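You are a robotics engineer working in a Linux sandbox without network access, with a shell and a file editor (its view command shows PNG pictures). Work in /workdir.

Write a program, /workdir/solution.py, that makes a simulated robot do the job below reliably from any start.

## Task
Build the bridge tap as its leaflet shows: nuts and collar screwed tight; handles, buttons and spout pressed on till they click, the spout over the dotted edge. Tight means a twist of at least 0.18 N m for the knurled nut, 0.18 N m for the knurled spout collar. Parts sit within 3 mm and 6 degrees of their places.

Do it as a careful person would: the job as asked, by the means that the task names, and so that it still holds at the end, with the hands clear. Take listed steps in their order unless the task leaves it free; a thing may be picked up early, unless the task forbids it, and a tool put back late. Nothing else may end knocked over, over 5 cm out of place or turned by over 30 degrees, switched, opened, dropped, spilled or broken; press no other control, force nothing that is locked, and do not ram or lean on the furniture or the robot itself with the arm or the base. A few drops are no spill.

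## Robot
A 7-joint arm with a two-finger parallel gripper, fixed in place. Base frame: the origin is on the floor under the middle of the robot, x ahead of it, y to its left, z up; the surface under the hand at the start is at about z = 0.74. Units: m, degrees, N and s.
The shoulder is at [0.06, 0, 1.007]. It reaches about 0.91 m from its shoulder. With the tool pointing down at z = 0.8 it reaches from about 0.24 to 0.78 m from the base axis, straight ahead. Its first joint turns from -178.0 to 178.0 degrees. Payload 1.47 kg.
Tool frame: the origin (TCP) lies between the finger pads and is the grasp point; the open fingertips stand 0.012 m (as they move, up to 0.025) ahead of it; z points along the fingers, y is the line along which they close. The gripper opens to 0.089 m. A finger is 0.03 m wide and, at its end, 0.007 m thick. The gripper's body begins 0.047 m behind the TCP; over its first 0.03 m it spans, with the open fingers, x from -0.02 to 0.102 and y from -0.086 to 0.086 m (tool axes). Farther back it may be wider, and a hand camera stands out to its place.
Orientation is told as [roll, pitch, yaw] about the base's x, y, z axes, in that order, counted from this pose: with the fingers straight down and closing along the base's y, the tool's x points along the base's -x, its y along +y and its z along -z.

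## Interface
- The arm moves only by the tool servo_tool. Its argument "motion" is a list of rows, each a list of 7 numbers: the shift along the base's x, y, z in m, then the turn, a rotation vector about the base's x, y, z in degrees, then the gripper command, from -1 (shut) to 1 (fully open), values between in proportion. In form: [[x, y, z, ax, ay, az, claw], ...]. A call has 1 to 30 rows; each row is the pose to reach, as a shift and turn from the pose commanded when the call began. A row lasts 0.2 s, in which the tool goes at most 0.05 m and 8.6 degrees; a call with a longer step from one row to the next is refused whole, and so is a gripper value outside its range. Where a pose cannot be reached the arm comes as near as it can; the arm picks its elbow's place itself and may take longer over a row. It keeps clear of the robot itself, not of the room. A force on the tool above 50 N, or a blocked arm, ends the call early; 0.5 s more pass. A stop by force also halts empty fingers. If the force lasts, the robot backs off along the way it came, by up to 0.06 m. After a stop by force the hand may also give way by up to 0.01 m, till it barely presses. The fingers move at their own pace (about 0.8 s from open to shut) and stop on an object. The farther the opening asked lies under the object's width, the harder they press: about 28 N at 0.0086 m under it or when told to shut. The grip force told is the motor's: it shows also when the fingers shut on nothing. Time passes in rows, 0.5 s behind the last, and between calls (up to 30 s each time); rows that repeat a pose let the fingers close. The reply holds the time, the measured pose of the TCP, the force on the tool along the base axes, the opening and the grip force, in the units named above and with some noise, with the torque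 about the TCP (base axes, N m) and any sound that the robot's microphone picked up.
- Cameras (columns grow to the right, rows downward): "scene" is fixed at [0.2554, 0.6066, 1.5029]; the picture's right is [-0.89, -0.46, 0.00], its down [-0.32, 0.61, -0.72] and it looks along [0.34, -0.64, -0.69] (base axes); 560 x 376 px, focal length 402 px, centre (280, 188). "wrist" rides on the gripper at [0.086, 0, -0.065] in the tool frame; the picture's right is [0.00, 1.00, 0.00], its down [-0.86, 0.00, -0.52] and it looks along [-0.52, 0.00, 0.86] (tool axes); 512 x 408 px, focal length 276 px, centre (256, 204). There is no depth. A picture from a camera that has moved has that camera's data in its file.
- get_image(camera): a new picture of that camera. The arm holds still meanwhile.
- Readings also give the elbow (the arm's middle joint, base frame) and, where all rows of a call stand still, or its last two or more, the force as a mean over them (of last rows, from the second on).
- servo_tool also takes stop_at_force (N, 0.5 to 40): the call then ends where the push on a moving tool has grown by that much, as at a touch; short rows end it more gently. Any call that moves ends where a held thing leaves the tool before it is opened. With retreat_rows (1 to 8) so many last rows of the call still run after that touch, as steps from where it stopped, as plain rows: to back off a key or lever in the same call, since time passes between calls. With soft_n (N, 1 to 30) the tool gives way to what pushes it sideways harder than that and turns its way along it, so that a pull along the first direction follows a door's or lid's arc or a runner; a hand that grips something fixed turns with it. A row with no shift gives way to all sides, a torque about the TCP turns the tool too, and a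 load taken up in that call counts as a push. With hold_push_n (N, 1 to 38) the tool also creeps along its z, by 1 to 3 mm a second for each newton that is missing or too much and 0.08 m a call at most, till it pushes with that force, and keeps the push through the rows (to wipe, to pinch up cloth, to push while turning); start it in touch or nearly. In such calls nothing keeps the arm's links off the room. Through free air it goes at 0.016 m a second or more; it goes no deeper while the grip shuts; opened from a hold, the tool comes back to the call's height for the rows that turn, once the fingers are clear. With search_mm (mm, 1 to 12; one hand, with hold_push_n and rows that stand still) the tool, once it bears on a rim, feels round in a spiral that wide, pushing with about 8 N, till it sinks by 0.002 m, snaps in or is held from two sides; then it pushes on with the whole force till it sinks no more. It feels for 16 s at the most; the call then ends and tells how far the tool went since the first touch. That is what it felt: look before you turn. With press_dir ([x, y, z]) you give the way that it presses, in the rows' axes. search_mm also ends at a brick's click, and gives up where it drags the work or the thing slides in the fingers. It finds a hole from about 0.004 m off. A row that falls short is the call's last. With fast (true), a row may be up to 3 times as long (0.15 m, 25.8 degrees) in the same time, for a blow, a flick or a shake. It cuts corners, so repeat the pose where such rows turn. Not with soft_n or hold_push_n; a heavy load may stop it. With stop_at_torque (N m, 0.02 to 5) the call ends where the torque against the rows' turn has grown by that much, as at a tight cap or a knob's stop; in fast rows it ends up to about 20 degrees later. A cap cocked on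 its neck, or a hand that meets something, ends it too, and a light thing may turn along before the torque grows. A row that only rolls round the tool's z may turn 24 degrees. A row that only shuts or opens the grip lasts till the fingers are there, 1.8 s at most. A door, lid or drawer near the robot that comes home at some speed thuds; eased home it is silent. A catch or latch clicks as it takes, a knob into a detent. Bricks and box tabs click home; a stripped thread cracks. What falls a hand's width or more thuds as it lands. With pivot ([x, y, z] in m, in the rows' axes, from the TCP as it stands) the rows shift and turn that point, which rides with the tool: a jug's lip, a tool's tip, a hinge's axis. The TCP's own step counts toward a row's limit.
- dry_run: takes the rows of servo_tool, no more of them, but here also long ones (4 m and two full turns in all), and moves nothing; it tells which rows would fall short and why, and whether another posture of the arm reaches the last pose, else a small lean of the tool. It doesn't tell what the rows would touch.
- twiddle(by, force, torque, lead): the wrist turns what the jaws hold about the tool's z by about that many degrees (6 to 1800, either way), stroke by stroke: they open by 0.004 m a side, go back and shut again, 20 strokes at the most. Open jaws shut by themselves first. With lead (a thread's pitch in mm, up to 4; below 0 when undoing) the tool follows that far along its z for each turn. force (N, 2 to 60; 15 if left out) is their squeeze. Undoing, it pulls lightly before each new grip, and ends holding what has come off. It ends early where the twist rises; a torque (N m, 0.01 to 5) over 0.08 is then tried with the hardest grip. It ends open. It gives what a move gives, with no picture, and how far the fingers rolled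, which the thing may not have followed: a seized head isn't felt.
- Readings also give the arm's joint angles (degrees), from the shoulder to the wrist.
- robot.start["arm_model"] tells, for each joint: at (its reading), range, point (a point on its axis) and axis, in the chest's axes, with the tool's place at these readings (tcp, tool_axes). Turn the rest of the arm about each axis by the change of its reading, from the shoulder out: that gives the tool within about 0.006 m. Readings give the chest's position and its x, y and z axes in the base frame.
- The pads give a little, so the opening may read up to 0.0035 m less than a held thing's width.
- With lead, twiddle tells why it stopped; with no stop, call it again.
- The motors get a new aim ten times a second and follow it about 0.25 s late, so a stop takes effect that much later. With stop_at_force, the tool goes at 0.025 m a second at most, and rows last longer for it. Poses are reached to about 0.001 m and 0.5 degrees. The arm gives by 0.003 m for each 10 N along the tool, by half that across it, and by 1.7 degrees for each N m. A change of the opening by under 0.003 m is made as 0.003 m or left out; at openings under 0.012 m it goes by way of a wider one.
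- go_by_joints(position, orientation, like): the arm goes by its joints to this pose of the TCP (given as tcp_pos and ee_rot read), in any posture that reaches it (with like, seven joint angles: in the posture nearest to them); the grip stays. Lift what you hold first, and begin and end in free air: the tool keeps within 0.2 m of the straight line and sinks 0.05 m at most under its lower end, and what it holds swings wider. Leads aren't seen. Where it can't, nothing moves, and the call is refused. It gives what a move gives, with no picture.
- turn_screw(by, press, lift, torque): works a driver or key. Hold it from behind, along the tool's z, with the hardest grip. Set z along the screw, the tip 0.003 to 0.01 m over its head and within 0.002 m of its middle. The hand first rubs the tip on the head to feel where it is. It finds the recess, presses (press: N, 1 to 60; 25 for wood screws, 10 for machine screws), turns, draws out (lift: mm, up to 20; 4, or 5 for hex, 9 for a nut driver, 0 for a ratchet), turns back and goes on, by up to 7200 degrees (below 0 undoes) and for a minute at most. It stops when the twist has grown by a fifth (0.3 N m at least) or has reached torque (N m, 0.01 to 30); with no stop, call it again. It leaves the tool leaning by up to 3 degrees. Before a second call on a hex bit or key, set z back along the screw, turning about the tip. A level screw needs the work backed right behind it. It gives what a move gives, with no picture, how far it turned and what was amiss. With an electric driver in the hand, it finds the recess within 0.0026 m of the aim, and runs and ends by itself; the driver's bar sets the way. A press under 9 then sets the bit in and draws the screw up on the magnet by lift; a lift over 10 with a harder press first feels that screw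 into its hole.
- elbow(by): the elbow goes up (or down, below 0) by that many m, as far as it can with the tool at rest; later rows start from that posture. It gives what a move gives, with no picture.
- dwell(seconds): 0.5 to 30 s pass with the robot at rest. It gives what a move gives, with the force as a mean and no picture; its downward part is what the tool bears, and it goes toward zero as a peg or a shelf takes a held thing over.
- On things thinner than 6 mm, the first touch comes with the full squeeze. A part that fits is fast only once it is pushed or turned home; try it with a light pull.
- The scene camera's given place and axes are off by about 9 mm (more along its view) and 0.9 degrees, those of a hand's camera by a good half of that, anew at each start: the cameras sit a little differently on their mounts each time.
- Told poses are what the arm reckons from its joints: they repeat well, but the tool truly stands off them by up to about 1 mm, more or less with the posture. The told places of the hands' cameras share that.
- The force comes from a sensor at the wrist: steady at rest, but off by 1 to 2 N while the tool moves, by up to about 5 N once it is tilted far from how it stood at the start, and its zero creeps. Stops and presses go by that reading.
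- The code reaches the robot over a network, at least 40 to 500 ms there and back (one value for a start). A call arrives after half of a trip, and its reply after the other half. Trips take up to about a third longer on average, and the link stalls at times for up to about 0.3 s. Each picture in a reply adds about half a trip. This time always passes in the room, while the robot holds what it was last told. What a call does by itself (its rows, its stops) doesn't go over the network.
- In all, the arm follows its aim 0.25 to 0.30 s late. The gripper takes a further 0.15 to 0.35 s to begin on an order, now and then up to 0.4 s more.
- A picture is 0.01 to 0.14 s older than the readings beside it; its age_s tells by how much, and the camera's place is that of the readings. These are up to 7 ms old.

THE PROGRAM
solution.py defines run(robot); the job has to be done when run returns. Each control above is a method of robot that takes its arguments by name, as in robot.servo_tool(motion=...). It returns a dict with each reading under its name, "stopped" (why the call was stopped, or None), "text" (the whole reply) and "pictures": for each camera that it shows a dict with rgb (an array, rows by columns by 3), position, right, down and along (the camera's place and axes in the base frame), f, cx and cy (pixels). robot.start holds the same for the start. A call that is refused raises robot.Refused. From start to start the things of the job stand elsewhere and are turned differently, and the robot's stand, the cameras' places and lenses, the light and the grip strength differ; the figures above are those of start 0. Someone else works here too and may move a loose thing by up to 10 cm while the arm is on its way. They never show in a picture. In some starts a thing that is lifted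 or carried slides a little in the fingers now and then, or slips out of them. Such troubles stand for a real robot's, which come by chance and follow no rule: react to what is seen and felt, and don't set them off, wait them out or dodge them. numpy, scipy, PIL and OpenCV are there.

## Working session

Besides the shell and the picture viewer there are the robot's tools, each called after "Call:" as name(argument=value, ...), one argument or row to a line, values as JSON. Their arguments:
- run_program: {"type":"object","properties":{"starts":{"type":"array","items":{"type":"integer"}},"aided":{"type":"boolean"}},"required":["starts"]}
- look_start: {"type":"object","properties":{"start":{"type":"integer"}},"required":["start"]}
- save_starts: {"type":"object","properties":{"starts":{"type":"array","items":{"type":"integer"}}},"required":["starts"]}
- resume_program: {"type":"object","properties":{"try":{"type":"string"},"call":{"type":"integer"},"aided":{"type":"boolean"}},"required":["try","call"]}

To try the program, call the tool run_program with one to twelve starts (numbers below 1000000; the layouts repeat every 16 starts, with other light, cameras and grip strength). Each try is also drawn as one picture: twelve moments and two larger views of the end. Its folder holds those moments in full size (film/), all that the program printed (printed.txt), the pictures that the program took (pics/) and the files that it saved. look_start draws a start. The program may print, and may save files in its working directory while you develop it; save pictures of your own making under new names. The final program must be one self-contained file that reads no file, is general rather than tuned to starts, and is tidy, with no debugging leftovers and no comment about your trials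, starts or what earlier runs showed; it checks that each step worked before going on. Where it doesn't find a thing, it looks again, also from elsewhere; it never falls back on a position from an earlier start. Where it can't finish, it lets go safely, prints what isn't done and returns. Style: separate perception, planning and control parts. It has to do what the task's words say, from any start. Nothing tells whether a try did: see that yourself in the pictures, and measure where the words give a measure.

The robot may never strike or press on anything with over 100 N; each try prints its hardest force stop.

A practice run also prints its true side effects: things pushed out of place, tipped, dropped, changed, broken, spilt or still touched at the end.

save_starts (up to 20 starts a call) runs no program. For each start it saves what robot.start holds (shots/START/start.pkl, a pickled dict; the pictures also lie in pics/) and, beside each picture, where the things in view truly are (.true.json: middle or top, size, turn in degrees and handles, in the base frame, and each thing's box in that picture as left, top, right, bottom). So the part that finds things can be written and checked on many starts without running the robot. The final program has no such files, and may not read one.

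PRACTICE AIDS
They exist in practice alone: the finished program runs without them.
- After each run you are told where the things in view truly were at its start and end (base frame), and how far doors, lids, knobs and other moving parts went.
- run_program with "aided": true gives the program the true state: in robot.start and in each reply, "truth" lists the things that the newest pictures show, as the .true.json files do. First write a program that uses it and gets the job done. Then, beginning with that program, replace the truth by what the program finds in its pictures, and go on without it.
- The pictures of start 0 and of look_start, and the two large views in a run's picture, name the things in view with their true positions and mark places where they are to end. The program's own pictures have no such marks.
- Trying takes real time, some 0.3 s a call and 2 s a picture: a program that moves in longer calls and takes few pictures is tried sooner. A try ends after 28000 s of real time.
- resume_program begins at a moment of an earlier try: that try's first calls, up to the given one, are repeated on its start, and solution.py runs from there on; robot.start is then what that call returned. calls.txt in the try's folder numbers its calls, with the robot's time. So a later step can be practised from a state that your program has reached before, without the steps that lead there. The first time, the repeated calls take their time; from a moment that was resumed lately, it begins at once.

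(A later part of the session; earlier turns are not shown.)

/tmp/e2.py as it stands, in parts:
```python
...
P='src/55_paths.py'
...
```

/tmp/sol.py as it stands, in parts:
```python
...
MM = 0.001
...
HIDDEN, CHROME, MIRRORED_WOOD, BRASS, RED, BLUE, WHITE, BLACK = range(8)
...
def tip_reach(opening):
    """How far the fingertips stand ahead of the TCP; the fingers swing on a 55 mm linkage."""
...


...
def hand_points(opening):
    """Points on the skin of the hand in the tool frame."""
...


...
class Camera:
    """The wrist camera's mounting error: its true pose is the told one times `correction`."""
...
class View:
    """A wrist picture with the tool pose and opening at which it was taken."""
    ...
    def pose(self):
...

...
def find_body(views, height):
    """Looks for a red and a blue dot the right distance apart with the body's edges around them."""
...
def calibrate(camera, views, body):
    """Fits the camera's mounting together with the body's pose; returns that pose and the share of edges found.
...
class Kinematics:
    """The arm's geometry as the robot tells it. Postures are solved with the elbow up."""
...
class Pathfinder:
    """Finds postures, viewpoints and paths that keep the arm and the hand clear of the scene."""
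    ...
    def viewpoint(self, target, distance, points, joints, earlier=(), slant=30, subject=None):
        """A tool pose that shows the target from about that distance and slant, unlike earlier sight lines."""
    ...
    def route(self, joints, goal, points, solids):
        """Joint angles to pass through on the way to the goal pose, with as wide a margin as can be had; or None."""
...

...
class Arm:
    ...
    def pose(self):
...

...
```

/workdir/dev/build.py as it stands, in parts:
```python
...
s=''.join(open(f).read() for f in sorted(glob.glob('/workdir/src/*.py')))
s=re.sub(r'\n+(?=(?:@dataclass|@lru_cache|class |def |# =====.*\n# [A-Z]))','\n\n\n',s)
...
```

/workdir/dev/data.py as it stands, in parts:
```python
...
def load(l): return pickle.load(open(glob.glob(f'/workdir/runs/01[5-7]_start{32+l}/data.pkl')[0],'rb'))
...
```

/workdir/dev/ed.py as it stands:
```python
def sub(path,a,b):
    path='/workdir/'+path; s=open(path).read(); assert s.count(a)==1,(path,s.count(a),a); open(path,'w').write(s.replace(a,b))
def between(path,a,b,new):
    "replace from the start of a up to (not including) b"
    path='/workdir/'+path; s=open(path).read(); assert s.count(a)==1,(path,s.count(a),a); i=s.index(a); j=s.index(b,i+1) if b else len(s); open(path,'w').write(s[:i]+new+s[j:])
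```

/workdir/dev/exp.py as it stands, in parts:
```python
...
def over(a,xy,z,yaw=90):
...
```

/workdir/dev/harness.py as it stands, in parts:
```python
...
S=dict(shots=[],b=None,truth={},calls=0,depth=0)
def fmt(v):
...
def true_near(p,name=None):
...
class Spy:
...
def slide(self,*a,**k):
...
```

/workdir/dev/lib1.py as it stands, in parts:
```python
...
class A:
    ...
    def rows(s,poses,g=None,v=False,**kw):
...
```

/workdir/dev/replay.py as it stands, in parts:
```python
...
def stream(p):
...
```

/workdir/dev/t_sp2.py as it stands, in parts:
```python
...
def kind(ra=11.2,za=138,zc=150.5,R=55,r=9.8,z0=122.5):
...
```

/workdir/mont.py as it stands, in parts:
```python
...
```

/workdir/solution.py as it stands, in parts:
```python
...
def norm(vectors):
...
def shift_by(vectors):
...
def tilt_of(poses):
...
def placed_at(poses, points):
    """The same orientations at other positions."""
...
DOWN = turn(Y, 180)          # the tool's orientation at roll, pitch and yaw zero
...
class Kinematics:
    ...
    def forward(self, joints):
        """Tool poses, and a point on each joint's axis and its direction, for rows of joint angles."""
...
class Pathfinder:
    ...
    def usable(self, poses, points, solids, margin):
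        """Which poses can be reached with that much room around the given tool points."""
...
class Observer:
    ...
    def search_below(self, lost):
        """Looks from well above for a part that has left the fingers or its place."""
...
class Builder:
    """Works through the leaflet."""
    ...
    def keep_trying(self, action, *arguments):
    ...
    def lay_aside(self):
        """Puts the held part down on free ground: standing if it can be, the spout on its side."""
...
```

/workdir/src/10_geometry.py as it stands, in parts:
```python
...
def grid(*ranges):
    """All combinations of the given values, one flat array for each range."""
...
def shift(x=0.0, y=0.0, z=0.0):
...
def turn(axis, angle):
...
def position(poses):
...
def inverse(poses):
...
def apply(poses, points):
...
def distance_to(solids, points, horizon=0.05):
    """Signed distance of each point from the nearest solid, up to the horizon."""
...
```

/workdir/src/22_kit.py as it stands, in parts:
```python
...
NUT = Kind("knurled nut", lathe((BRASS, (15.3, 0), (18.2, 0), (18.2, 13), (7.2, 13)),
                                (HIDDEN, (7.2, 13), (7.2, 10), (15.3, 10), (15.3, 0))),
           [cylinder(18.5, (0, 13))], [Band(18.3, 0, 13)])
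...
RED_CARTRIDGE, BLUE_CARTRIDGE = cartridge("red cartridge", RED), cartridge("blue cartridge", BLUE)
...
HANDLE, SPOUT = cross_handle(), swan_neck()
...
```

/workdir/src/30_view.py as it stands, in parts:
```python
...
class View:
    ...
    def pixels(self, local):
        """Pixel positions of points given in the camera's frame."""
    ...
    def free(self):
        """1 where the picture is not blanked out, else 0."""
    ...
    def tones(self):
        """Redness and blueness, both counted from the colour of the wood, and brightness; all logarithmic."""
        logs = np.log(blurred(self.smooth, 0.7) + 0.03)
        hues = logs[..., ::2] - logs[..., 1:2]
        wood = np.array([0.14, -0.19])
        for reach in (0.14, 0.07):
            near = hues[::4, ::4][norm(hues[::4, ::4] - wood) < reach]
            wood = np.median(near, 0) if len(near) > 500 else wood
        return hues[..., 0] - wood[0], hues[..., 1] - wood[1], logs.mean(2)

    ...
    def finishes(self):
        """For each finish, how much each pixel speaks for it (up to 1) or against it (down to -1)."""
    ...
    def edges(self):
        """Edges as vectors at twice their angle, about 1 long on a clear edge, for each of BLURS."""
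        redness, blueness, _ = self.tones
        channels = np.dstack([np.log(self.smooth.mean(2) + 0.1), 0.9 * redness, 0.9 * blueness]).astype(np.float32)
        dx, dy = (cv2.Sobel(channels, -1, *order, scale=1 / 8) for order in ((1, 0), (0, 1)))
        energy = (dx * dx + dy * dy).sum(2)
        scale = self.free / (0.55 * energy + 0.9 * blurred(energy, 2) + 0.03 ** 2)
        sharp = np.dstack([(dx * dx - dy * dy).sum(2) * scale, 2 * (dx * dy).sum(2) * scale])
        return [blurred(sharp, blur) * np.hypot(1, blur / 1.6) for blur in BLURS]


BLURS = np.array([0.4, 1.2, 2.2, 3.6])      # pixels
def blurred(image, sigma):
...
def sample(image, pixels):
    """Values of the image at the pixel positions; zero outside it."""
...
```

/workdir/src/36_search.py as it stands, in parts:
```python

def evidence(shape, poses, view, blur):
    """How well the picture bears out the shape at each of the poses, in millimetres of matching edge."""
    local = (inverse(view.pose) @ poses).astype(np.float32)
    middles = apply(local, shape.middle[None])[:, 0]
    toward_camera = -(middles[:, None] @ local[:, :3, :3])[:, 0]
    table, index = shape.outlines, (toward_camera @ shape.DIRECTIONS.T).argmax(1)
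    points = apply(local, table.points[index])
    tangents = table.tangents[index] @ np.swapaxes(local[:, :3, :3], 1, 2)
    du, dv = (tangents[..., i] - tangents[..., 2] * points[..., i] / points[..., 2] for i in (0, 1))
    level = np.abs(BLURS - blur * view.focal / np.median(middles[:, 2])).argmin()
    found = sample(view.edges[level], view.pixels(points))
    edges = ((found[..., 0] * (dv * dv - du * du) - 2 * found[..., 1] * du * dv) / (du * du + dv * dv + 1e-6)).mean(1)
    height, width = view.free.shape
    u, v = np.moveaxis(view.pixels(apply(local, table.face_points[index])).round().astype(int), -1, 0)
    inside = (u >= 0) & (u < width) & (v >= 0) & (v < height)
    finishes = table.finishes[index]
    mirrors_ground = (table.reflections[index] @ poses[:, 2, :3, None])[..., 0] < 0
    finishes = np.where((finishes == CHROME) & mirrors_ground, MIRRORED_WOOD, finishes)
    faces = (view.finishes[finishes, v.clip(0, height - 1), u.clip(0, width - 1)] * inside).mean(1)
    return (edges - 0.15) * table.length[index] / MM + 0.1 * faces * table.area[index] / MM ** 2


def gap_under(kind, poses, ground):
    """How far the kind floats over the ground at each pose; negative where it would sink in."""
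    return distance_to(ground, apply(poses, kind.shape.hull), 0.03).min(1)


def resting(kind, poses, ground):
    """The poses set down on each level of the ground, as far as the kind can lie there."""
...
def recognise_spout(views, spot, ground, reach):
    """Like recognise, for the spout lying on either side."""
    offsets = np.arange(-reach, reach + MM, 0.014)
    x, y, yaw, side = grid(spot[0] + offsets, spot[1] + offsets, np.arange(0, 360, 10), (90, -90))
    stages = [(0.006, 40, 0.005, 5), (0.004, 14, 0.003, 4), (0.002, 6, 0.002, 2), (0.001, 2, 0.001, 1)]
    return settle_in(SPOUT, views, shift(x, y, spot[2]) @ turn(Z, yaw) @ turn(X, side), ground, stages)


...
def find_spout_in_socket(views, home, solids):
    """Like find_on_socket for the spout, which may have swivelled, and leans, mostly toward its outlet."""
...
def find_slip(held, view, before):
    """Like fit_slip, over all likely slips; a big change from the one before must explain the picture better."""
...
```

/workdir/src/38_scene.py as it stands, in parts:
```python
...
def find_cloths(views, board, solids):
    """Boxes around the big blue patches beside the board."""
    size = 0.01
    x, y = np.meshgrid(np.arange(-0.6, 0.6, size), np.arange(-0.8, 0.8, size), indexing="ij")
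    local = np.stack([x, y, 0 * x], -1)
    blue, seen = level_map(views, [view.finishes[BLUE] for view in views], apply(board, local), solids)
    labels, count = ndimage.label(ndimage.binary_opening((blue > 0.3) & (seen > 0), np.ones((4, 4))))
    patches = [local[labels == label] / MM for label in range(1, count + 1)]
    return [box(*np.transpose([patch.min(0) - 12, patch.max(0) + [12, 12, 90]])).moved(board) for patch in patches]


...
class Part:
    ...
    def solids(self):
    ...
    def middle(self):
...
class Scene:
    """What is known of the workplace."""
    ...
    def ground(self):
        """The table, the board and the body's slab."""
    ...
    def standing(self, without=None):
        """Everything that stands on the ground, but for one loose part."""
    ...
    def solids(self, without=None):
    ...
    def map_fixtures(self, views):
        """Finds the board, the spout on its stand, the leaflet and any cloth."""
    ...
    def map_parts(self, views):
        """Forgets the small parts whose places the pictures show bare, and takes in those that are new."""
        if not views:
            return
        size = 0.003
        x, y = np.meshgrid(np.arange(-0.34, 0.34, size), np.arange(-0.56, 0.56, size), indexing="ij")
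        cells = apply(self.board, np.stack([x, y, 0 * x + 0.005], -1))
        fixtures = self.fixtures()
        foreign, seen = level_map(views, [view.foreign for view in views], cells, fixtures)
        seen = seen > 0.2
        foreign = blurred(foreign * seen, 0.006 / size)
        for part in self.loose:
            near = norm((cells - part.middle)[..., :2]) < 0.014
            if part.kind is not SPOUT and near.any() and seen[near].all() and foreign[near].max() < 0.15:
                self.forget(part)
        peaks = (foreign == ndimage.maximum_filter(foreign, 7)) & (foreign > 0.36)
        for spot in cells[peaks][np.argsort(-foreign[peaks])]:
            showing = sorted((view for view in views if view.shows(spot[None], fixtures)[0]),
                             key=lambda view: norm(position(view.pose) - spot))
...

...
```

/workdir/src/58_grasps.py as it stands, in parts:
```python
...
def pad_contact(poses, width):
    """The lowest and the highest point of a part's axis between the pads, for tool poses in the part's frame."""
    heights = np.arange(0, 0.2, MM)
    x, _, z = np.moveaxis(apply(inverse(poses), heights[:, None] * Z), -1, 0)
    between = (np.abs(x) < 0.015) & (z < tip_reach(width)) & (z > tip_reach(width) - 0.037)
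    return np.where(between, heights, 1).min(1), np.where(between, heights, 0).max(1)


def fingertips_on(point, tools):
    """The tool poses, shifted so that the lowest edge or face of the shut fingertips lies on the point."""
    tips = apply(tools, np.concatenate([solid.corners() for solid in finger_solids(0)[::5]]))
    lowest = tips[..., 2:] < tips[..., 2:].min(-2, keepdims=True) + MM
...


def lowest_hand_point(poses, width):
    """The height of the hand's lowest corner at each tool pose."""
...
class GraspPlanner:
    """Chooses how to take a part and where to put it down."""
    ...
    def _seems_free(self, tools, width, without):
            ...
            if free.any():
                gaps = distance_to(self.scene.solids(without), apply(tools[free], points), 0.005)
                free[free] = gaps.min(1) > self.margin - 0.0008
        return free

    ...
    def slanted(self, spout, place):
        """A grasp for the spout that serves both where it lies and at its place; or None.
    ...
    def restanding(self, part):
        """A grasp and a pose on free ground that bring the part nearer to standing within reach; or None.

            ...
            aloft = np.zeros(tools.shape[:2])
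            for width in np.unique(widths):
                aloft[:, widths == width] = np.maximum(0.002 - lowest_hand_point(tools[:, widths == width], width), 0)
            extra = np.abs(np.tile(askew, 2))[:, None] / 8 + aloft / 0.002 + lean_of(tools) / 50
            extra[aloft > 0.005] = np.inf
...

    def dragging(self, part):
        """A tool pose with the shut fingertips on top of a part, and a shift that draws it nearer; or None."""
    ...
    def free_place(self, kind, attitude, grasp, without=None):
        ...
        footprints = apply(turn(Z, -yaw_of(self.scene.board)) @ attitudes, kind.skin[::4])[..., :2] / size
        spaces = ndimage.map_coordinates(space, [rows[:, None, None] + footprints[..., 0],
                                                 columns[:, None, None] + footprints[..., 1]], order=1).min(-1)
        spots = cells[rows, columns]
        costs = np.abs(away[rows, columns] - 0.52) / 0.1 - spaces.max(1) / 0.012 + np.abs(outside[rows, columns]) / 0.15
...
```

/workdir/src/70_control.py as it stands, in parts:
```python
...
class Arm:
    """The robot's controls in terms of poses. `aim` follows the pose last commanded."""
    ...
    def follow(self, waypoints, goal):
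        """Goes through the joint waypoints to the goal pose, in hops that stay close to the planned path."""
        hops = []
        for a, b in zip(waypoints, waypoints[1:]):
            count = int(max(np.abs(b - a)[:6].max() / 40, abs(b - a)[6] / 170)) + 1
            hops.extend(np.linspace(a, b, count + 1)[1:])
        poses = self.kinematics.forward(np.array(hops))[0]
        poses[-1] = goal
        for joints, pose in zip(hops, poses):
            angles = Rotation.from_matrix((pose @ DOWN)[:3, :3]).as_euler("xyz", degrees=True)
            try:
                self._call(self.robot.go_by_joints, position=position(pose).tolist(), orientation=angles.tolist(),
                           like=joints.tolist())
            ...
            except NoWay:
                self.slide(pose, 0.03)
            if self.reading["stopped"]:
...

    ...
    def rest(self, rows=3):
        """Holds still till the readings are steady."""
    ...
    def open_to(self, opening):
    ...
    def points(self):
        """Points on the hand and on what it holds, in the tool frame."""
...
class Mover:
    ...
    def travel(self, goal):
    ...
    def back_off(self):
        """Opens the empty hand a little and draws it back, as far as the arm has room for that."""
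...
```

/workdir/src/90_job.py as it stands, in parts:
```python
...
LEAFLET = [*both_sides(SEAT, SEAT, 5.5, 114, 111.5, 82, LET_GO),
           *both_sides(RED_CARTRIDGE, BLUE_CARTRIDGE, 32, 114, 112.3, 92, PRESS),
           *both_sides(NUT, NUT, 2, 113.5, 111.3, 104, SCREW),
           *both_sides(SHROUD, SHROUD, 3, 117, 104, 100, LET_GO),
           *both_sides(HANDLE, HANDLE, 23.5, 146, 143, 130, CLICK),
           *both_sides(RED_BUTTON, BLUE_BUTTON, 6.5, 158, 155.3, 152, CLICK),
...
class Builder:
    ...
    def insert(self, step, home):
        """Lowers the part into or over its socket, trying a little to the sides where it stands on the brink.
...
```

```bash
cd /workdir; cat src/20_shapes.py; grep -n "def distance_to" -A32 src/10_geometry.py; grep -n "class Solid" -A42 src/10_geometry.py
```

```text
# ======================================================================================
# Models
# ======================================================================================

# Surface finishes. HIDDEN shows nothing of use; chrome counts as MIRRORED_WOOD where it mirrors the ground.
HIDDEN, CHROME, MIRRORED_WOOD, BRASS, RED, BLUE, WHITE, BLACK = range(8)


@dataclass
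class Outline:
    """What a shape shows toward one direction: points along its edges, and points on its faces."""
    points: np.ndarray
    tangents: np.ndarray
    length: np.ndarray
    face_points: np.ndarray
    finishes: np.ndarray
    reflections: np.ndarray
    area: np.ndarray


@dataclass
class Shape:
    """A surface as closely spaced points. Points on a crease carry its tangent."""
    points: np.ndarray
    normals: np.ndarray
    creases: np.ndarray
    finishes: np.ndarray
    spacing: float

    DIRECTIONS = sphere_directions(260)

    def __add__(self, other):
        return Shape(*(np.concatenate([getattr(self, name), getattr(other, name)])
                       for name in ("points", "normals", "creases", "finishes")), max(self.spacing, other.spacing))

    def moved(self, pose):
        rotation = pose[:3, :3].T
        return Shape(apply(pose, self.points), self.normals @ rotation, self.creases @ rotation,
                     self.finishes, self.spacing)

    def seamless(self, height):
        """The shape without the creases at that height, in millimetres, where it only joins another."""
        return replace(self, creases=self.creases * (np.abs(self.points[:, 2:] - height * MM) > 1e-6))

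    def outline(self, eye, edge_count=None, face_count=40):
        """The creases, limbs and faces that are visible from the eye's position."""
        sights = unit(eye - self.points)
        flat = (self.points - eye) @ turn_onto(Z, eye - self.middle)[:3, :3]
        flat[:, :2] *= norm(eye - self.middle) / np.maximum(-flat[:, 2:], 0.03)
        cells = self._cells(flat, 1.5 * self.spacing)
        nearest = np.full(cells.max() + 1, -np.inf)
        np.maximum.at(nearest, cells, flat[:, 2])
        is_crease = self.creases.any(1)
        depth = np.maximum(5.5 * self.spacing, 0.06 * np.ptp(self.points[:, 2]) * ~is_crease)      # long limbs graze
        visible = flat[:, 2] > nearest[cells] - depth
        facing = (self.normals * sights).sum(1)
        is_edge = np.where(is_crease, facing > -0.05, np.abs(facing) < 0.06)
        edges = np.flatnonzero(visible & is_edge & (self.finishes != HIDDEN))
        edges = edges[np.argsort(np.where(is_crease, 0, np.abs(facing))[edges], kind="stable")]
        cell_size = 2 * self.spacing
        edges = np.sort(edges[np.unique(self._cells(flat[edges], cell_size), return_index=True)[1]])
        faces = np.flatnonzero(visible & ~is_crease & (facing > 0.2))
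        faces = faces[np.unique(cells[faces], return_index=True)[1]]
        length, area = 0.8 * len(edges) * cell_size, len(faces) * (1.5 * self.spacing) ** 2
        edges, faces = self._thinned(edges, edge_count or len(edges)), self._thinned(faces, face_count)
        tangents = np.where(is_crease[edges, None], self.creases[edges], np.cross(self.normals[edges], sights[edges]))
        reflections = 2 * facing[faces, None] * self.normals[faces] - sights[faces]
        return Outline(self.points[edges], unit(tangents), length,
                       self.points[faces], self.finishes[faces], reflections, area)

    @cached_property
    def outlines(self):
        """The outlines as seen from far away in each of DIRECTIONS, stacked."""
        each = [vars(self.outline(self.middle + 100 * direction, 72)).values() for direction in self.DIRECTIONS]
        return Outline(*map(np.array, zip(*each)))

    @cached_property
    def middle(self):
        return (self.points.min(0) + self.points.max(0)) / 2

    @cached_property
    def hull(self):
        """The outermost points: those on which the shape can rest."""
        return self.points[np.unique(np.argmax(sphere_directions(48) @ self.points.T, 1))]

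    @staticmethod
    def _cells(flat, size):
        index = ((flat[:, :2] - flat[:, :2].min(0)) / size).astype(int)
        return index[:, 0] * (index[:, 1].max() + 1) + index[:, 1]

    @staticmethod
    def _thinned(indices, count):
        return indices[((np.arange(count) + 0.5) * len(indices) / count).astype(int)]


def lathe(*runs, spacing=0.6):
    """A shape turned about z. Each run is a finish and (radius, height) corners in millimetres.

    The profile goes outward along the underside and inward along the top. Sharp corners become creases.
    """
    rings = []
    for finish, *corners in runs:
        corners = np.array(corners, float)
        ways = unit(np.diff(corners, axis=0))
        normals = np.stack([ways[:, 1], -ways[:, 0]], -1)
        sharp = np.r_[True, (ways[:-1] * ways[1:]).sum(1) < 0.85, True]
        for i, normal in enumerate(normals):
            ends = [normal if sharp[i + k] else unit(normal + normals[i + 2 * k - 1]) for k in (0, 1)]
            count = int(np.ceil(norm(corners[i + 1] - corners[i]) / spacing))
            for share in (np.arange(count) + 0.5) / count:
                rings.append((*(corners[i] + share * (corners[i + 1] - corners[i])),
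                              *unit(ends[0] + share * (ends[1] - ends[0])), False, finish))
            rings += [(*corners[i + k], *normal, True, finish) for k in (0, 1) if sharp[i + k] and corners[i + k, 0]]
    counts = [max(60, int(2 * np.pi * ring[0] / spacing)) for ring in rings]
    radius, height, outward, upward, is_crease, finishes = np.repeat(np.array(rings), counts, axis=0).T[..., None]
    around = np.concatenate([np.arange(count) * 2 * np.pi / count for count in counts])
    radial = np.stack([np.cos(around), np.sin(around), 0 * around], -1)
    return Shape((radius * radial + height * Z) * MM, outward * radial + upward * Z, is_crease * np.cross(Z, radial),
                 finishes[:, 0].astype(int), spacing * MM)


def arch(bend_radius, radius, finish, spacing=0.9):
    """Half a ring of tube that rises from the origin and comes down on the x axis, in millimetres."""
    along, around = grid(np.arange(0, np.pi, spacing / (bend_radius + radius)),
                         np.arange(0, 2 * np.pi, spacing / radius))
    spoke = np.stack([-np.cos(along), 0 * along, np.sin(along)], -1)
    normals = spoke * np.cos(around)[:, None] + Y * np.sin(around)[:, None]
    return Shape((bend_radius * (X + spoke) + radius * normals) * MM, normals, 0 * normals,
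                 np.full(len(normals), finish), spacing * MM)


def plate(half_x, half_y, finish, spacing):
    """A level rectangle about the origin, in millimetres."""
    x, y = grid(np.linspace(-1, 1, int(2 * half_x / spacing) + 1), np.linspace(-1, 1, int(2 * half_y / spacing) + 1))
    creases = np.where((np.abs(x) == 1)[:, None], Y, (np.abs(y) == 1)[:, None] * X)
    return Shape(np.stack([x * half_x, y * half_y, 0 * x], -1) * MM, np.tile(Z, (len(x), 1)), creases,
                 np.full(len(x), finish), spacing * MM)

161:def distance_to(solids, points, horizon=0.05):
162-    """Signed distance of each point from the nearest solid, up to the horizon."""
163-    distances = np.full(points.shape[:-1], horizon)
164-    flat = points.reshape(-1, 3)
165-    low, high = flat.min(0) - horizon, flat.max(0) + horizon
166-    for solid in solids:
167-        extent = np.abs(solid.pose[:3, :3]) @ solid.half
168-        if (position(solid.pose) + extent > low).all() and (position(solid.pose) - extent < high).all():
169-            distances = np.minimum(distances, solid.distance(points))
170-    return distances
171-
110:class Solid:
111-    """A box or a cylinder about its z, used to keep clear of things and to test lines of sight."""
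112-    pose: np.ndarray
113-    half: np.ndarray
114-    is_round: bool = False
115-
116-    def moved(self, pose):
117-        return Solid(pose @ self.pose, self.half, self.is_round)
118-
119-    def distance(self, points):
120-        """Signed distance of the points from the surface."""
121-        x, y, z = np.moveaxis(np.abs((points - position(self.pose)) @ self.pose[:3, :3]), -1, 0)
122-        if self.is_round:
123-            excess = [np.hypot(x, y) - self.half[0], z - self.half[2]]
124-        else:
125-            excess = [x - self.half[0], y - self.half[1], z - self.half[2]]
126-        outside = np.sqrt(sum(np.maximum(e, 0) ** 2 for e in excess))
127-        return outside + np.minimum(np.maximum.reduce(excess), 0)
128-
129-    def skin(self, spacing):
130-        """Points on the surface, no farther apart than spacing."""
131-        x, y, z = [np.linspace(-h, h, int(np.ceil(2 * h / spacing)) + 1) for h in self.half]
132-        if self.is_round:
133-            around, z = grid(np.linspace(0, 2 * np.pi, max(12, 3 * len(x)), endpoint=False), z)
134-            points = np.stack([self.half[0] * np.cos(around), self.half[0] * np.sin(around), z], -1)
135-        else:
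136-            points = np.stack(grid(x, y, z), -1)
137-            points = points[(np.abs(points) > self.half - 1e-6).any(1)]
138-        return apply(self.pose, points)
139-
140-    def corners(self):
141-        """Points whose convex hull is the solid, or nearly so."""
142-        rim = turn(Z, np.arange(0, 360, 30))[:, :2, 0] if self.is_round else product((-1, 1), repeat=2)
143-        return apply(self.pose, np.array([(x, y, z) for x, y in rim for z in (-1, 1)]) * self.half)
144-
145-
146-def box(xs, ys, zs):
147-    """A box from its bounds in millimetres."""
148-    bounds = np.sort(np.array([xs, ys, zs], float)) * MM
149-    return Solid(shift_by(bounds.mean(1)), np.diff(bounds)[:, 0] / 2)
150-
151-
152-def cylinder(radius, zs, x=0, y=0):
```

```bash
cd /workdir; cat > dev/seq.py <<'E'
"python3 dev/seq.py run t0 t1: calls and picture places of an unaided run between two times"
import glob,json,re,sys
r,t0,t1=sys.argv[1],float(sys.argv[2]),float(sys.argv[3])
fs=sorted(glob.glob(r+'/pics/*_wrist.png'),key=lambda f:int(re.findall(r'(\d+)_wrist',f)[0]))[1:]; out=''
for l in open(r+'/calls.txt'):
    c=l.split(); f=fs.pop(0) if 'get_image' in l else None
    if t0<float(c[1])<t1:
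        if f: j=json.load(open(f[:-3]+'json')); out+='[%s@%s %s %s]\n'%(f.split('/')[-1][:-10],c[0],c[1],[round(x,2) for x in j['position']])
        else: out+=c[3][0]+(c[1][-4:] if c[3][0]=='g' else '')+' '
print(out)
E
python3 dev/seq.py runs/040_start255 1330 1600
```

```text
g30.3 s [782@725 1331.7 [0.62, 0.4, 0.9]]
s g36.5 s [787@729 1337.8 [0.65, 0.4, 0.92]]
s s s s s s s [795@737 1349.5 [0.65, 0.4, 0.86]]
s g53.8 g56.5 s [800@742 1358.6 [0.73, -0.04, 1.05]]
s s s s s s s s s s s s s s s g88.9 g90.0 s s [820@762 1393.1 [0.71, -0.23, 0.91]]
g94.3 g95.5 g96.8 s [825@767 1398.1 [0.65, -0.34, 0.9]]
g99.7 g01.0 g02.3 g03.2 s [831@773 1404.7 [0.59, -0.18, 0.89]]
s g14.1 g17.5 g18.3 s [838@779 1419.7 [0.55, -0.28, 0.84]]
s s s s s s s s s [848@789 1434.2 [0.57, -0.28, 0.8]]
s g39.1 s s s s s g49.9 g51.2 s s [860@801 1453.9 [0.57, -0.25, 0.89]]
g56.6 s [863@804 1457.9 [0.63, -0.14, 0.89]]
g59.0 g61.8 s [867@808 1463.1 [0.53, -0.08, 0.89]]
s g68.5 s [871@812 1469.8 [0.59, -0.09, 0.9]]
s s s s s s s s s [881@822 1483.9 [0.59, -0.09, 0.85]]
s g88.2 g89.7 s [887@827 1491.0 [0.64, 0.23, 1.05]]
s s s s s s s s s s s s s s s g17.7 g18.5 s s [907@847 1521.5 [0.43, 0.36, 0.88]]
g25.0 s [910@850 1526.3 [0.57, 0.27, 0.88]]
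g29.0 s [913@853 1530.3 [0.47, 0.21, 0.88]]
s g36.5 g38.7 g41.0 g43.3 g45.8 s [921@861 1547.1 [0.45, 0.23, 0.9]]
s s s s s s s s s [931@871 1561.5 [0.47, 0.27, 0.87]]
s g66.1 g67.7 s s g73.9 g75.3 s s [942@881 1578.7 [0.39, 0.43, 1.05]]
g81.8 s [945@884 1583.2 [0.6, 0.35, 1.02]]
g86.0 s [948@887 1587.3 [0.44, 0.19, 1.02]]
g90.3 s [951@890 1591.6 [0.58, -0.05, 1.09]]
g95.7 s [954@893 1597.0 [0.72, 0.13, 1.09]]
g98.9 
```

```bash
cd /workdir; P=runs/040_start255/pics; python3 mont.py /tmp/m.png 3 0.7 $P/910_wrist.png $P/921_wrist.png $P/931_wrist.png $P/942_wrist.png $P/945_wrist.png $P/948_wrist.png; grep -h -B3 -A6 "left the tool" runs/03[2-6]*/log.txt | grep -E "left the tool.*\| tcp|search_below\(" | sed -E 's/!! a move.*\|/|/; s/binf.*//' | cut -c1-130
```

```text
#1048 2216s hover_over(spout (middle)) !! the arm was stopped on its way: the held thing left the tool; the commanded pose is now 
#1050 2222s search_below(<spout [536.5 288.6 843.5] tilt 74 einf>) ->  
#196 340s put_down([ 460.6 -341.   740.1] t0 y-13) !! a straight move fell short: stopped in row 6: the held thing left the tool; 
#210 359s search_below(<red cartridge [ 460.7 -341.2  795.7] tilt 0 einf>) ->   cpu9
#437 821s search_below(<knurled nut [ 540.2 -516.1  808.5] tilt 0 einf>) ->  
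#558 994s search_below(<knurled nut [ 603.8 -427.   805.7] tilt 36 einf>) ->  
#595 1177s search_below(<knurled nut [793.9  99.6 806.2] tilt 3 
#894 1825s search_below(<cross handle [680.  263.9 921.2] tilt 1 
#1202 2250s hover_over(spout (middle)) | tcp [579.4 137.  907.4] w0.0 F[ 1. -1. -0.]
#1204 2255s search_below(<spout [614.1 155.1 850.7] tilt 75 
#248 376s hover_over(red cartridge (red side)) | tcp [ 254.6 -568.1  959.8] w0.0 F[-1.  2.  0.]
#260 394s search_below(<red cartridge [ 254.7 -568.3  929.8] tilt 0 
#546 944s hover_over(knurled nut (blue side)) | tcp [ 329.6 -544.6  947.8] w0.0 F[-1.  2.  2.]
#559 964s search_below(<knurled nut [ 329.6 -544.6  928. ] tilt 0 
#790 1453s search_below(<cross handle [ 606.1 -330.   811.4] tilt 0 
#740 1455s search_below(<cross handle [517.6 101.1 909.9] tilt 10 
#917 1759s hover_over(blue button (blue side)) | tcp [ 690.9 -158.1  961.6] w0.0 F[-2. -8.  1.]
#929 1777s search_below(<blue button [ 690.6 -158.4  938. ] tilt 1 
#512 1119s search_below(<valve shroud [460.7 324.3 803.9] tilt 1 
#1204 2502s hover_over(spout (middle)) | tcp [ 415.7 -378.8  881.7] w0.0 F[-1.  0. -0.]
#1206 2506s search_below(<spout [ 458.9 -344.3  861.9] tilt 91 
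#141 227s search_below(<valve seat [ 549.9 -221.2  824.8] tilt 31 
#729 1397s hover_over(valve shroud (red side)) | tcp [652.2 -60.5 937.2] w23.0 F[2. 6. 2.]
#744 1420s search_below(<valve shroud [652.3 -60.3 924.2] tilt 1 
#1093 1983s hover_over(red button (red side)) | tcp [ 569.  -408.3  884. ] w0.0 F[-0.  2. -7.]
#1105 1999s search_below(<red button [ 569.1 -408.4  860.4] tilt 0 
```

View /tmp/m.png

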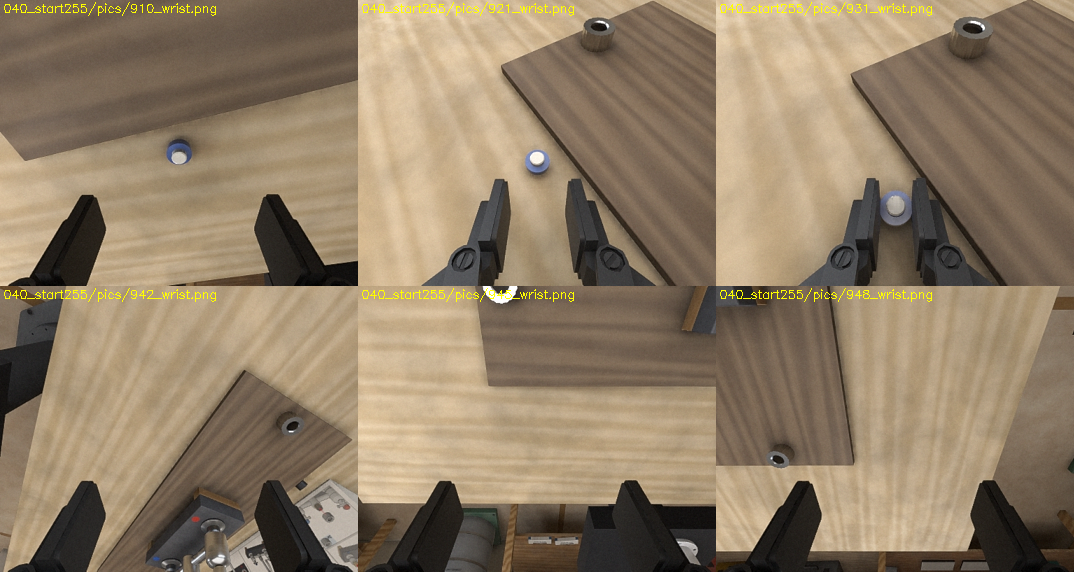

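```bash
cd /workdir/dev; cat > t_mem2.py <<'E'
from replay import *
import tracemalloc,functools,gc,collections
path=sys.argv[1]; shots=stream(path+'/shots.pkl'); start=pickle.load(open(path+'/data.pkl','rb'))['start']; gc.collect()
tracemalloc.start(); G=globals(); OWN=collections.defaultdict(float); stack=[]
def wrap(o,n):
    f=o[n] if isinstance(o,dict) else getattr(o,n)
    def g(*a,**k):
        c,p=tracemalloc.get_traced_memory()
        if stack: stack[-1]=max(stack[-1],p)
        tracemalloc.reset_peak(); stack.append(0)
        try: return f(*a,**k)
        finally:
            p=max(stack.pop(),tracemalloc.get_traced_memory()[1]); OWN[n]=max(OWN[n],(p-c)/2**20)
            if stack: stack[-1]=max(stack[-1],p)
    o.__setitem__(n,g) if isinstance(o,dict) else setattr(o,n,g)
for n in 'evidence resting settle_in find_leaflet level_map pad_contact distance_to find_spout_in_socket find_slip lowest_hand_point'.split(): wrap(G,n)
for n in 'room _seems_free _likely_holds slanted restanding free_place dragging'.split(): wrap(GraspPlanner,n)
for n in 'viewpoint route'.split(): wrap(Pathfinder,n)
def stage(n,f):
    t=time.process_time(); tracemalloc.reset_peak(); stack.append(0); r=f(); c,p=tracemalloc.get_traced_memory(); print('%-12s kept %3d peak %3d  %.1fs'%(n,c/2**20,max(p,stack.pop())/2**20,time.process_time()-t),flush=True); return r
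cam=Camera(); V=[View(s,cam,s['tool'],s['opening']) for s in shots]; ns=sum(s['tag'].startswith('survey') for s in shots); over,near=V[:ns-7],V[ns-7:ns]
sc=Scene(); sc.body=shots[ns-7]['body']; sc.unknown_below=0
stage('find_body',lambda:find_body(over[:2],.752)); stage('fixtures',lambda:sc.map_fixtures(over))
sc.body=stage('calibrate',lambda:calibrate(cam,near,sc.body))[0]; stage('fixtures',lambda:sc.map_fixtures(over)); stage('map_parts',lambda:sc.map_parts(over))
print('   ',len(sc.loose),round(sum(p.evidence.get(p.kind,0) for p in sc.loose),1),position(sc.body))
sp=sc.loose[0]; W=[v for v,s in zip(V,shots) if 'spout' in s['tag'] or '_shows' in s['tag']][:3]
print('   ',stage('in_socket',lambda:find_spout_in_socket(W,sp.pose,sc.standing(sp)))[1])
print('   ',stage('recog_spout',lambda:recognise_spout(W,sp.middle*[1,1,0]+.76*Z,sc.ground(),.28))[1])
i=[i for i,s in enumerate(shots) if s['held'] and s['held'][0]=='spout'][0]; print('   ',stage('slip',lambda:find_slip(Part(SPOUT,shots[i]['held'][1]),V[i],np.zeros(3))))
kin=Kinematics(start); P=Pathfinder(kin,sc); gp=GraspPlanner(P); J=shots[ns]['joints']
T=stage('viewpoint',lambda:P.viewpoint(sp.middle,.3,hand_points(.089),J)); stage('route',lambda:P.route(J,T,hand_points(.089),sc.solids()))
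g=stage('slanted',lambda:gp.slanted(sp,sc.body@LEAFLET[-1].place)); r=stage('restand sp',lambda:gp.restanding(sp)); print('   ',g and position(g.pose),r and position(r[1]))
for k in (RED_CARTRIDGE,HANDLE,NUT):
    p=Part(k,sc.board@shift(-.2,0,0)@turn(X,90)); p.pose=resting(k,p.pose[None],sc.ground())[0]; r=stage(k.name,lambda:gp.restanding(p)); print('   ',r and position(r[1]))
stage('drag',lambda:gp.dragging(p))
print({k:round(v) for k,v in OWN.items()})
E
OMP_NUM_THREADS=1 python3 t_mem2.py ../runs/038_start228; sed -n 1,60p ../src/10_geometry.py | grep -n -A4 "def apply\|def norm"; grep -n "lru_cache" ../src/*.py
```

```text
find_body    kept   5 peak   9  0.2s
fixtures     kept  71 peak  94  1.0s
calibrate    kept  76 peak  80  1.3s
fixtures     kept  76 peak  96  0.9s
map_parts    kept 237 peak 351  48.1s
    18 1873.0 [ 0.64  -0.149  0.752]
in_socket    kept 238 peak 318  3.4s
    0.369763
recog_spout  kept 238 peak 385  5.6s
    261.1685459300149
slip         kept 240 peak 308  0.8s
    (array([-0.   , -1.143,  0.001]), np.float32(0.5382258))
viewpoint    kept 240 peak 254  0.1s
route        kept 240 peak 247  0.1s
slanted      kept 241 peak 321  1.1s
restand sp   kept 241 peak 320  0.7s
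    [-0.    -0.008  0.136] [0.378 0.225 0.75 ]
red cartridge kept 242 peak 293  0.9s
    [ 0.45  -0.179  0.74 ]
cross handle kept 244 peak 315  1.2s
    [ 0.45  -0.179  0.74 ]
knurled nut  kept 244 peak 290  0.8s
    [ 0.45  -0.18   0.742]
drag         kept 242 peak 242  0.0s
{'find_spout_in_socket': 81, 'find_slip': 70, 'viewpoint': 14, 'route': 6, '_seems_free': 65, '_likely_holds': 79, 'room': 6, 'slanted': 81, 'free_place': 41, 'restanding': 79, 'resting': 0, 'dragging': 0}
6:def norm(vectors):
7-    return np.linalg.norm(vectors, axis=-1)
8-
9-
10-def unit(vectors):
../src/00_head.py:17:from functools import cached_property, lru_cache
../src/25_hand.py:32:@lru_cache(maxsize=None)
../src/30_view.py:8:    return property(lru_cache(maxsize=10)(method))
```

```bash
cd /workdir; cat > /tmp/e.py <<'E'
import sys; sys.path.insert(0,'/workdir/dev')
from ed import *
open('/workdir/src/10_geometry.py','a').write('''
def in_batches(function, items, size=1000):
    """The function's results for all the items, worked out a part at a time to spare memory."""
    return np.concatenate([function(batch) for batch in np.array_split(items, len(items) // size + 1)])


def least_distance(solids, poses, points, horizon):
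    """For each pose, how near the solids the points come when they are moved by it, up to the horizon."""
    return in_batches(lambda batch: distance_to(solids, apply(batch, points), horizon).min(1), poses)

''')
sub('src/30_view.py',"lru_cache(maxsize=10)","lru_cache(maxsize=4)")
sub('src/30_view.py',"blurred(sharp, blur) * np.hypot(1, blur / 1.6)","blurred(sharp, blur) * float(np.hypot(1, blur / 1.6))")
sub('src/30_view.py',"wood = np.array([0.14, -0.19])","wood = np.float32([0.14, -0.19])")
between('src/36_search.py','def evidence(','    middles = apply(local','''def evidence(shape, poses, view, blur):
    """How well the picture bears out the shape at each of the poses, in millimetres of matching edge."""
    depth = np.median(apply(inverse(view.pose), apply(poses, shape.middle[None])[:, 0])[:, 2])
    edge_image = view.edges[np.abs(BLURS - blur * view.focal / depth).argmin()]
    return in_batches(lambda batch: outline_scores(shape, batch, view, edge_image), poses)


def outline_scores(shape, poses, view, edge_image):
    """Compares the shape's edges and faces at each pose with the picture's edges and colours."""
    local = (inverse(view.pose) @ poses).astype(np.float32)
''')
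sub('src/36_search.py',"""    level = np.abs(BLURS - blur * view.focal / np.median(middles[:, 2])).argmin()
    found = sample(view.edges[level], view.pixels(points))
""","""    found = sample(edge_image, view.pixels(points))
""")
sub('src/36_search.py',"distance_to(ground, apply(poses, kind.shape.hull), 0.03).min(1)","least_distance(ground, poses, kind.shape.hull, 0.03)")
sub('src/36_search.py',"""    x, y, yaw, side = grid(spot[0] + offsets, spot[1] + offsets, np.arange(0, 360, 10), (90, -90))
""","""    yaw, side = grid(np.arange(0, 360, 10), (90, -90))
    seeds = shift(*grid(spot[0] + offsets, spot[1] + offsets), spot[2])[:, None] @ (turn(Z, yaw) @ turn(X, side))
""")
sub('src/36_search.py',"shift(x, y, spot[2]) @ turn(Z, yaw) @ turn(X, side), ground, stages)","seeds.reshape(-1, 4, 4), ground, stages)")
sub('src/38_scene.py',"[view.finishes[BLUE] for view in views]","(view.finishes[BLUE] for view in views)")
sub('src/38_scene.py',"[view.foreign for view in views]","(view.foreign for view in views)")
between('src/58_grasps.py',"    heights = np.arange(0, 0.2, MM)\n","\n\ndef fingertips_on",'''    heights = np.arange(0, 0.2, MM)

    def ends(batch):
        x, _, z = np.moveaxis(apply(inverse(batch), heights[:, None] * Z), -1, 0)
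        between = (np.abs(x) < 0.015) & (z < tip_reach(width)) & (z > tip_reach(width) - 0.037)
        return np.c_[np.where(between, heights, 1).min(1), np.where(between, heights, 0).max(1)]

    return in_batches(ends, poses).T
''')
sub('src/58_grasps.py',"""                gaps = distance_to(self.scene.solids(without), apply(tools[free], points), 0.005)
                free[free] = gaps.min(1) > self.margin - 0.0008
""","""                gaps = least_distance(self.scene.solids(without), tools[free], points, 0.005)
                free[free] = gaps > self.margin - 0.0008
""")
sub('src/58_grasps.py',"""        spaces = ndimage.map_coordinates(space, [rows[:, None, None] + footprints[..., 0],
                                                 columns[:, None, None] + footprints[..., 1]], order=1).min(-1)
""","""        spaces = np.transpose([ndimage.map_coordinates(space, [rows + across[:, None], columns + along[:, None]],
                                                       order=1).min(0) for across, along in footprints.swapaxes(1, 2)])
""")
E
python3 /tmp/e.py; cd dev; OMP_NUM_THREADS=1 python3 t_mem2.py ../runs/038_start228; sed -n 1,50p ../src/10_geometry.py | grep -A3 "def apply\|def grid\|def shift("
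```

```text
find_body    kept   5 peak   9  0.1s
fixtures     kept  36 peak  64  1.1s
calibrate    kept  36 peak  41  1.6s
fixtures     kept  36 peak  64  1.1s
map_parts    kept  79 peak 114  45.7s
    18 1876.4 [ 0.64  -0.149  0.752]
in_socket    kept  81 peak 112  3.2s
    0.369763
recog_spout  kept  81 peak 114  4.6s
    261.168546261861
slip         kept  82 peak 113  0.8s
    (array([-0.   , -1.143,  0.001]), np.float32(0.5382258))
viewpoint    kept  82 peak  96  0.1s
route        kept  82 peak  89  0.1s
slanted      kept  83 peak  95  1.1s
restand sp   kept  84 peak  93  0.7s
    [-0.    -0.008  0.136] [0.364 0.273 0.75 ]
red cartridge kept  84 peak 107  1.0s
    [ 0.47  -0.179  0.74 ]
cross handle kept  86 peak 157  1.3s
    [ 0.45  -0.179  0.74 ]
knurled nut  kept  86 peak 107  0.8s
    [ 0.45  -0.18   0.742]
drag         kept  84 peak  84  0.0s
{'find_spout_in_socket': 33, 'find_slip': 33, 'viewpoint': 14, 'route': 6, '_seems_free': 11, '_likely_holds': 13, 'room': 6, 'slanted': 13, 'free_place': 6, 'restanding': 73, 'resting': 0, 'dragging': 0}
def grid(*ranges):
    """All combinations of the given values, one flat array for each range."""
    return [values.ravel() for values in np.meshgrid(*ranges, indexing="ij")]

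--
def shift(x=0.0, y=0.0, z=0.0):
    x, y, z = np.broadcast_arrays(x, y, z)
    poses = np.tile(np.eye(4), x.shape + (1, 1))
    poses[..., :3, 3] = np.stack([x, y, z], -1)
```

```bash
cd /workdir; cat > /tmp/e.py <<'E'
import sys; sys.path.insert(0,'/workdir/dev')
from ed import *
sub('src/58_grasps.py',"""            for width in np.unique(widths):
                aloft[:, widths == width] = np.maximum(0.002 - lowest_hand_point(tools[:, widths == width], width), 0)
""","""            for row, width in product(range(len(tools)), np.unique(widths)):
                alike = widths == width
                aloft[row, alike] = np.maximum(0.002 - lowest_hand_point(tools[row, alike], width), 0)
""")
between('src/70_control.py','''        """Goes through the joint waypoints''','''            hops.extend(''','''        """Goes through the joint waypoints to the goal pose, in hops that stay close to the planned path.

        A small part that is tilted is carried slowly, in short hops, since it would roll away if it fell at speed.
        """
        may_roll = (self.held is not None and self.held.kind is not SPOUT
                    and tilt_of(np.array([self.pose, goal]) @ self.held.pose).max() > 10)
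        hops = []
        for a, b in zip(waypoints, waypoints[1:]):
            length = norm(np.diff(position(self.kinematics.forward(np.linspace(a, b, 12))[0]), axis=0)).sum()
            count = int(max(np.abs(b - a)[:6].max() / 40, abs(b - a)[6] / 170, may_roll * length / 0.025)) + 1
''')
sub('src/70_control.py',"self.slide(pose, 0.03)","self.slide(pose, 0.008 if may_roll else 0.03)")
E
python3 /tmp/e.py; python3 dev/build.py /tmp/s.py; cd dev; export OMP_NUM_THREADS=1; (timeout 300 python3 t_plan2.py 0 4 7 > /tmp/a0.txt 2>&1 &) ; timeout 300 python3 t_plan2.py 10 15 > /tmp/a1.txt 2>&1; sleep 6; cat /tmp/a0.txt /tmp/a1.txt | sed -E "s/ \([-0-9.,]+\)>/>/g; s/'//g"
cat > exp_roll.py <<'E'
VERBOSE=()
exec(compile(open('/workdir/dev/harness.py').read(),'/workdir/dev/harness.py','exec'))
_follow=Arm.follow
def follow(self,w,g):
    t,c=self.reading['time_s'],S['calls']; a=self.pose
    try: return _follow(self,w,g)
    finally:
        if self.held: print('   follow %s -> %s: %d calls %.1fs'%(fmt(a@self.held.pose),fmt(g@self.held.pose),S['calls']-c,self.reading['time_s']-t))
Arm.follow=follow
def build(self):
    self.keep_trying(self.observer.survey)
    for st,tilt in ((LEAFLET[11],70),(LEAFLET[12],85),(LEAFLET[10],45),(LEAFLET[0],80)):
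        self.keep_trying(self.fetch,st); a=self.arm; held=a.held
        spot=position(self.scene.board@shift(-.18,0,-.012)); best=None
        for yaw in (0,180,20,-20,160,200):
          for sg in (1,-1):
            att=turn(Z,yaw)@DOWN; att=turn(X,sg*tilt)@att if yaw%180 and 0 else turn(Y,-tilt)@att
            tool=placed_at(att,np.zeros(3)); tool=shift_by(spot+.061*Z-apply(tool@held.pose,held.kind.shape.middle[None])[0])@tool
            tool=shift_by(self.scene.board[:3,1]*(.25*sg)+.0*Z)@tool
            if best is None and self.paths.usable(tool[None],a.points(),self.scene.solids(),.006)[0]: best=tool
        if best is None: print('no pose'); self.lay_aside(); continue
        self.mover.travel(best); m=apply(a.pose@held.pose,held.kind.shape.middle[None])[0]; a.open_to(a.opening+.008); a.rest(10)
        for k in range(2):
            r=a.robot.get_image(camera='scene'); S['last_truth']=r['truth']; print('DROP',held.kind.name,fmt(a.pose@held.pose),true_near(m,held.kind.name)); a.rest(15)
        self.mover.back_off(); self.scene.loose=[p for p in self.scene.loose]; self.observer.search_below(Part(held.kind,shift_by(m)))
Builder.build=build
Spy_get=Spy.__getattr__
def ga(s,n):
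    if n=='get_image':
        f=Spy_get(s,n); return lambda camera:(f(camera=camera) if camera=='wrist' else s.r.get_image(camera=camera))
    return Spy_get(s,n)
Spy.__getattr__=ga
E
cd ..; echo "exec(compile(open('/workdir/dev/exp_roll.py').read(),'/workdir/dev/exp_roll.py','exec'))" > solution.py
```

```text
undefined set()
unused ['_', 'run']
foreign attrs on own objects set()
2731 lines; long: 0
0 [] ok30 [cartridge t74 33>(0.47,-0.17), cartridge t90 1>(0.47,-0.19), cartridge t89 12>(0.47,0.32), handle t0 19>(0.47,-0.31), button t0 18>(0.55,-0.27)]
4 [cross handle H0(spout) 0] ok45 [cartridge t0 31>(0.47,-0.34), shroud t0 18>(0.45,-0.34), handle t55 32>(0.46,-0.35), button t179 9>(0.56,0.18), button t90 0>(0.55,0.18)]
7 [] ok45 [seat t0 20>(0.17,-0.51), cartridge t89 5>(0.61,-0.10), nut t36 20>(0.14,-0.52), shroud t0 24>(0.51,-0.28), button t180 1>(0.22,-0.46), button t90 0>(0.23,-0.45), button t178 2>(0.55,-0.14), button t90 0>(0.54,-0.13)]
10 [knurled nut H3(spout) 3 0, red button 1] ok30 [cartridge t91 21>(0.58,-0.01), nut t33 23>(0.53,-0.22), nut t0 51>(0.58,0.01), shroud t0 40>(0.58,0.00), button t0 26>(0.51,0.26)]
15 [red cartridge H0(spout) 0] ok45 [cartridge t0 24>(0.55,-0.16), shroud t31 4>(0.47,0.07), button t0 17>(0.55,-0.17), button t179 1>(0.49,0.31), button t90 0>(0.48,0.31), bush t51 22>(0.55,0.25)]
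```

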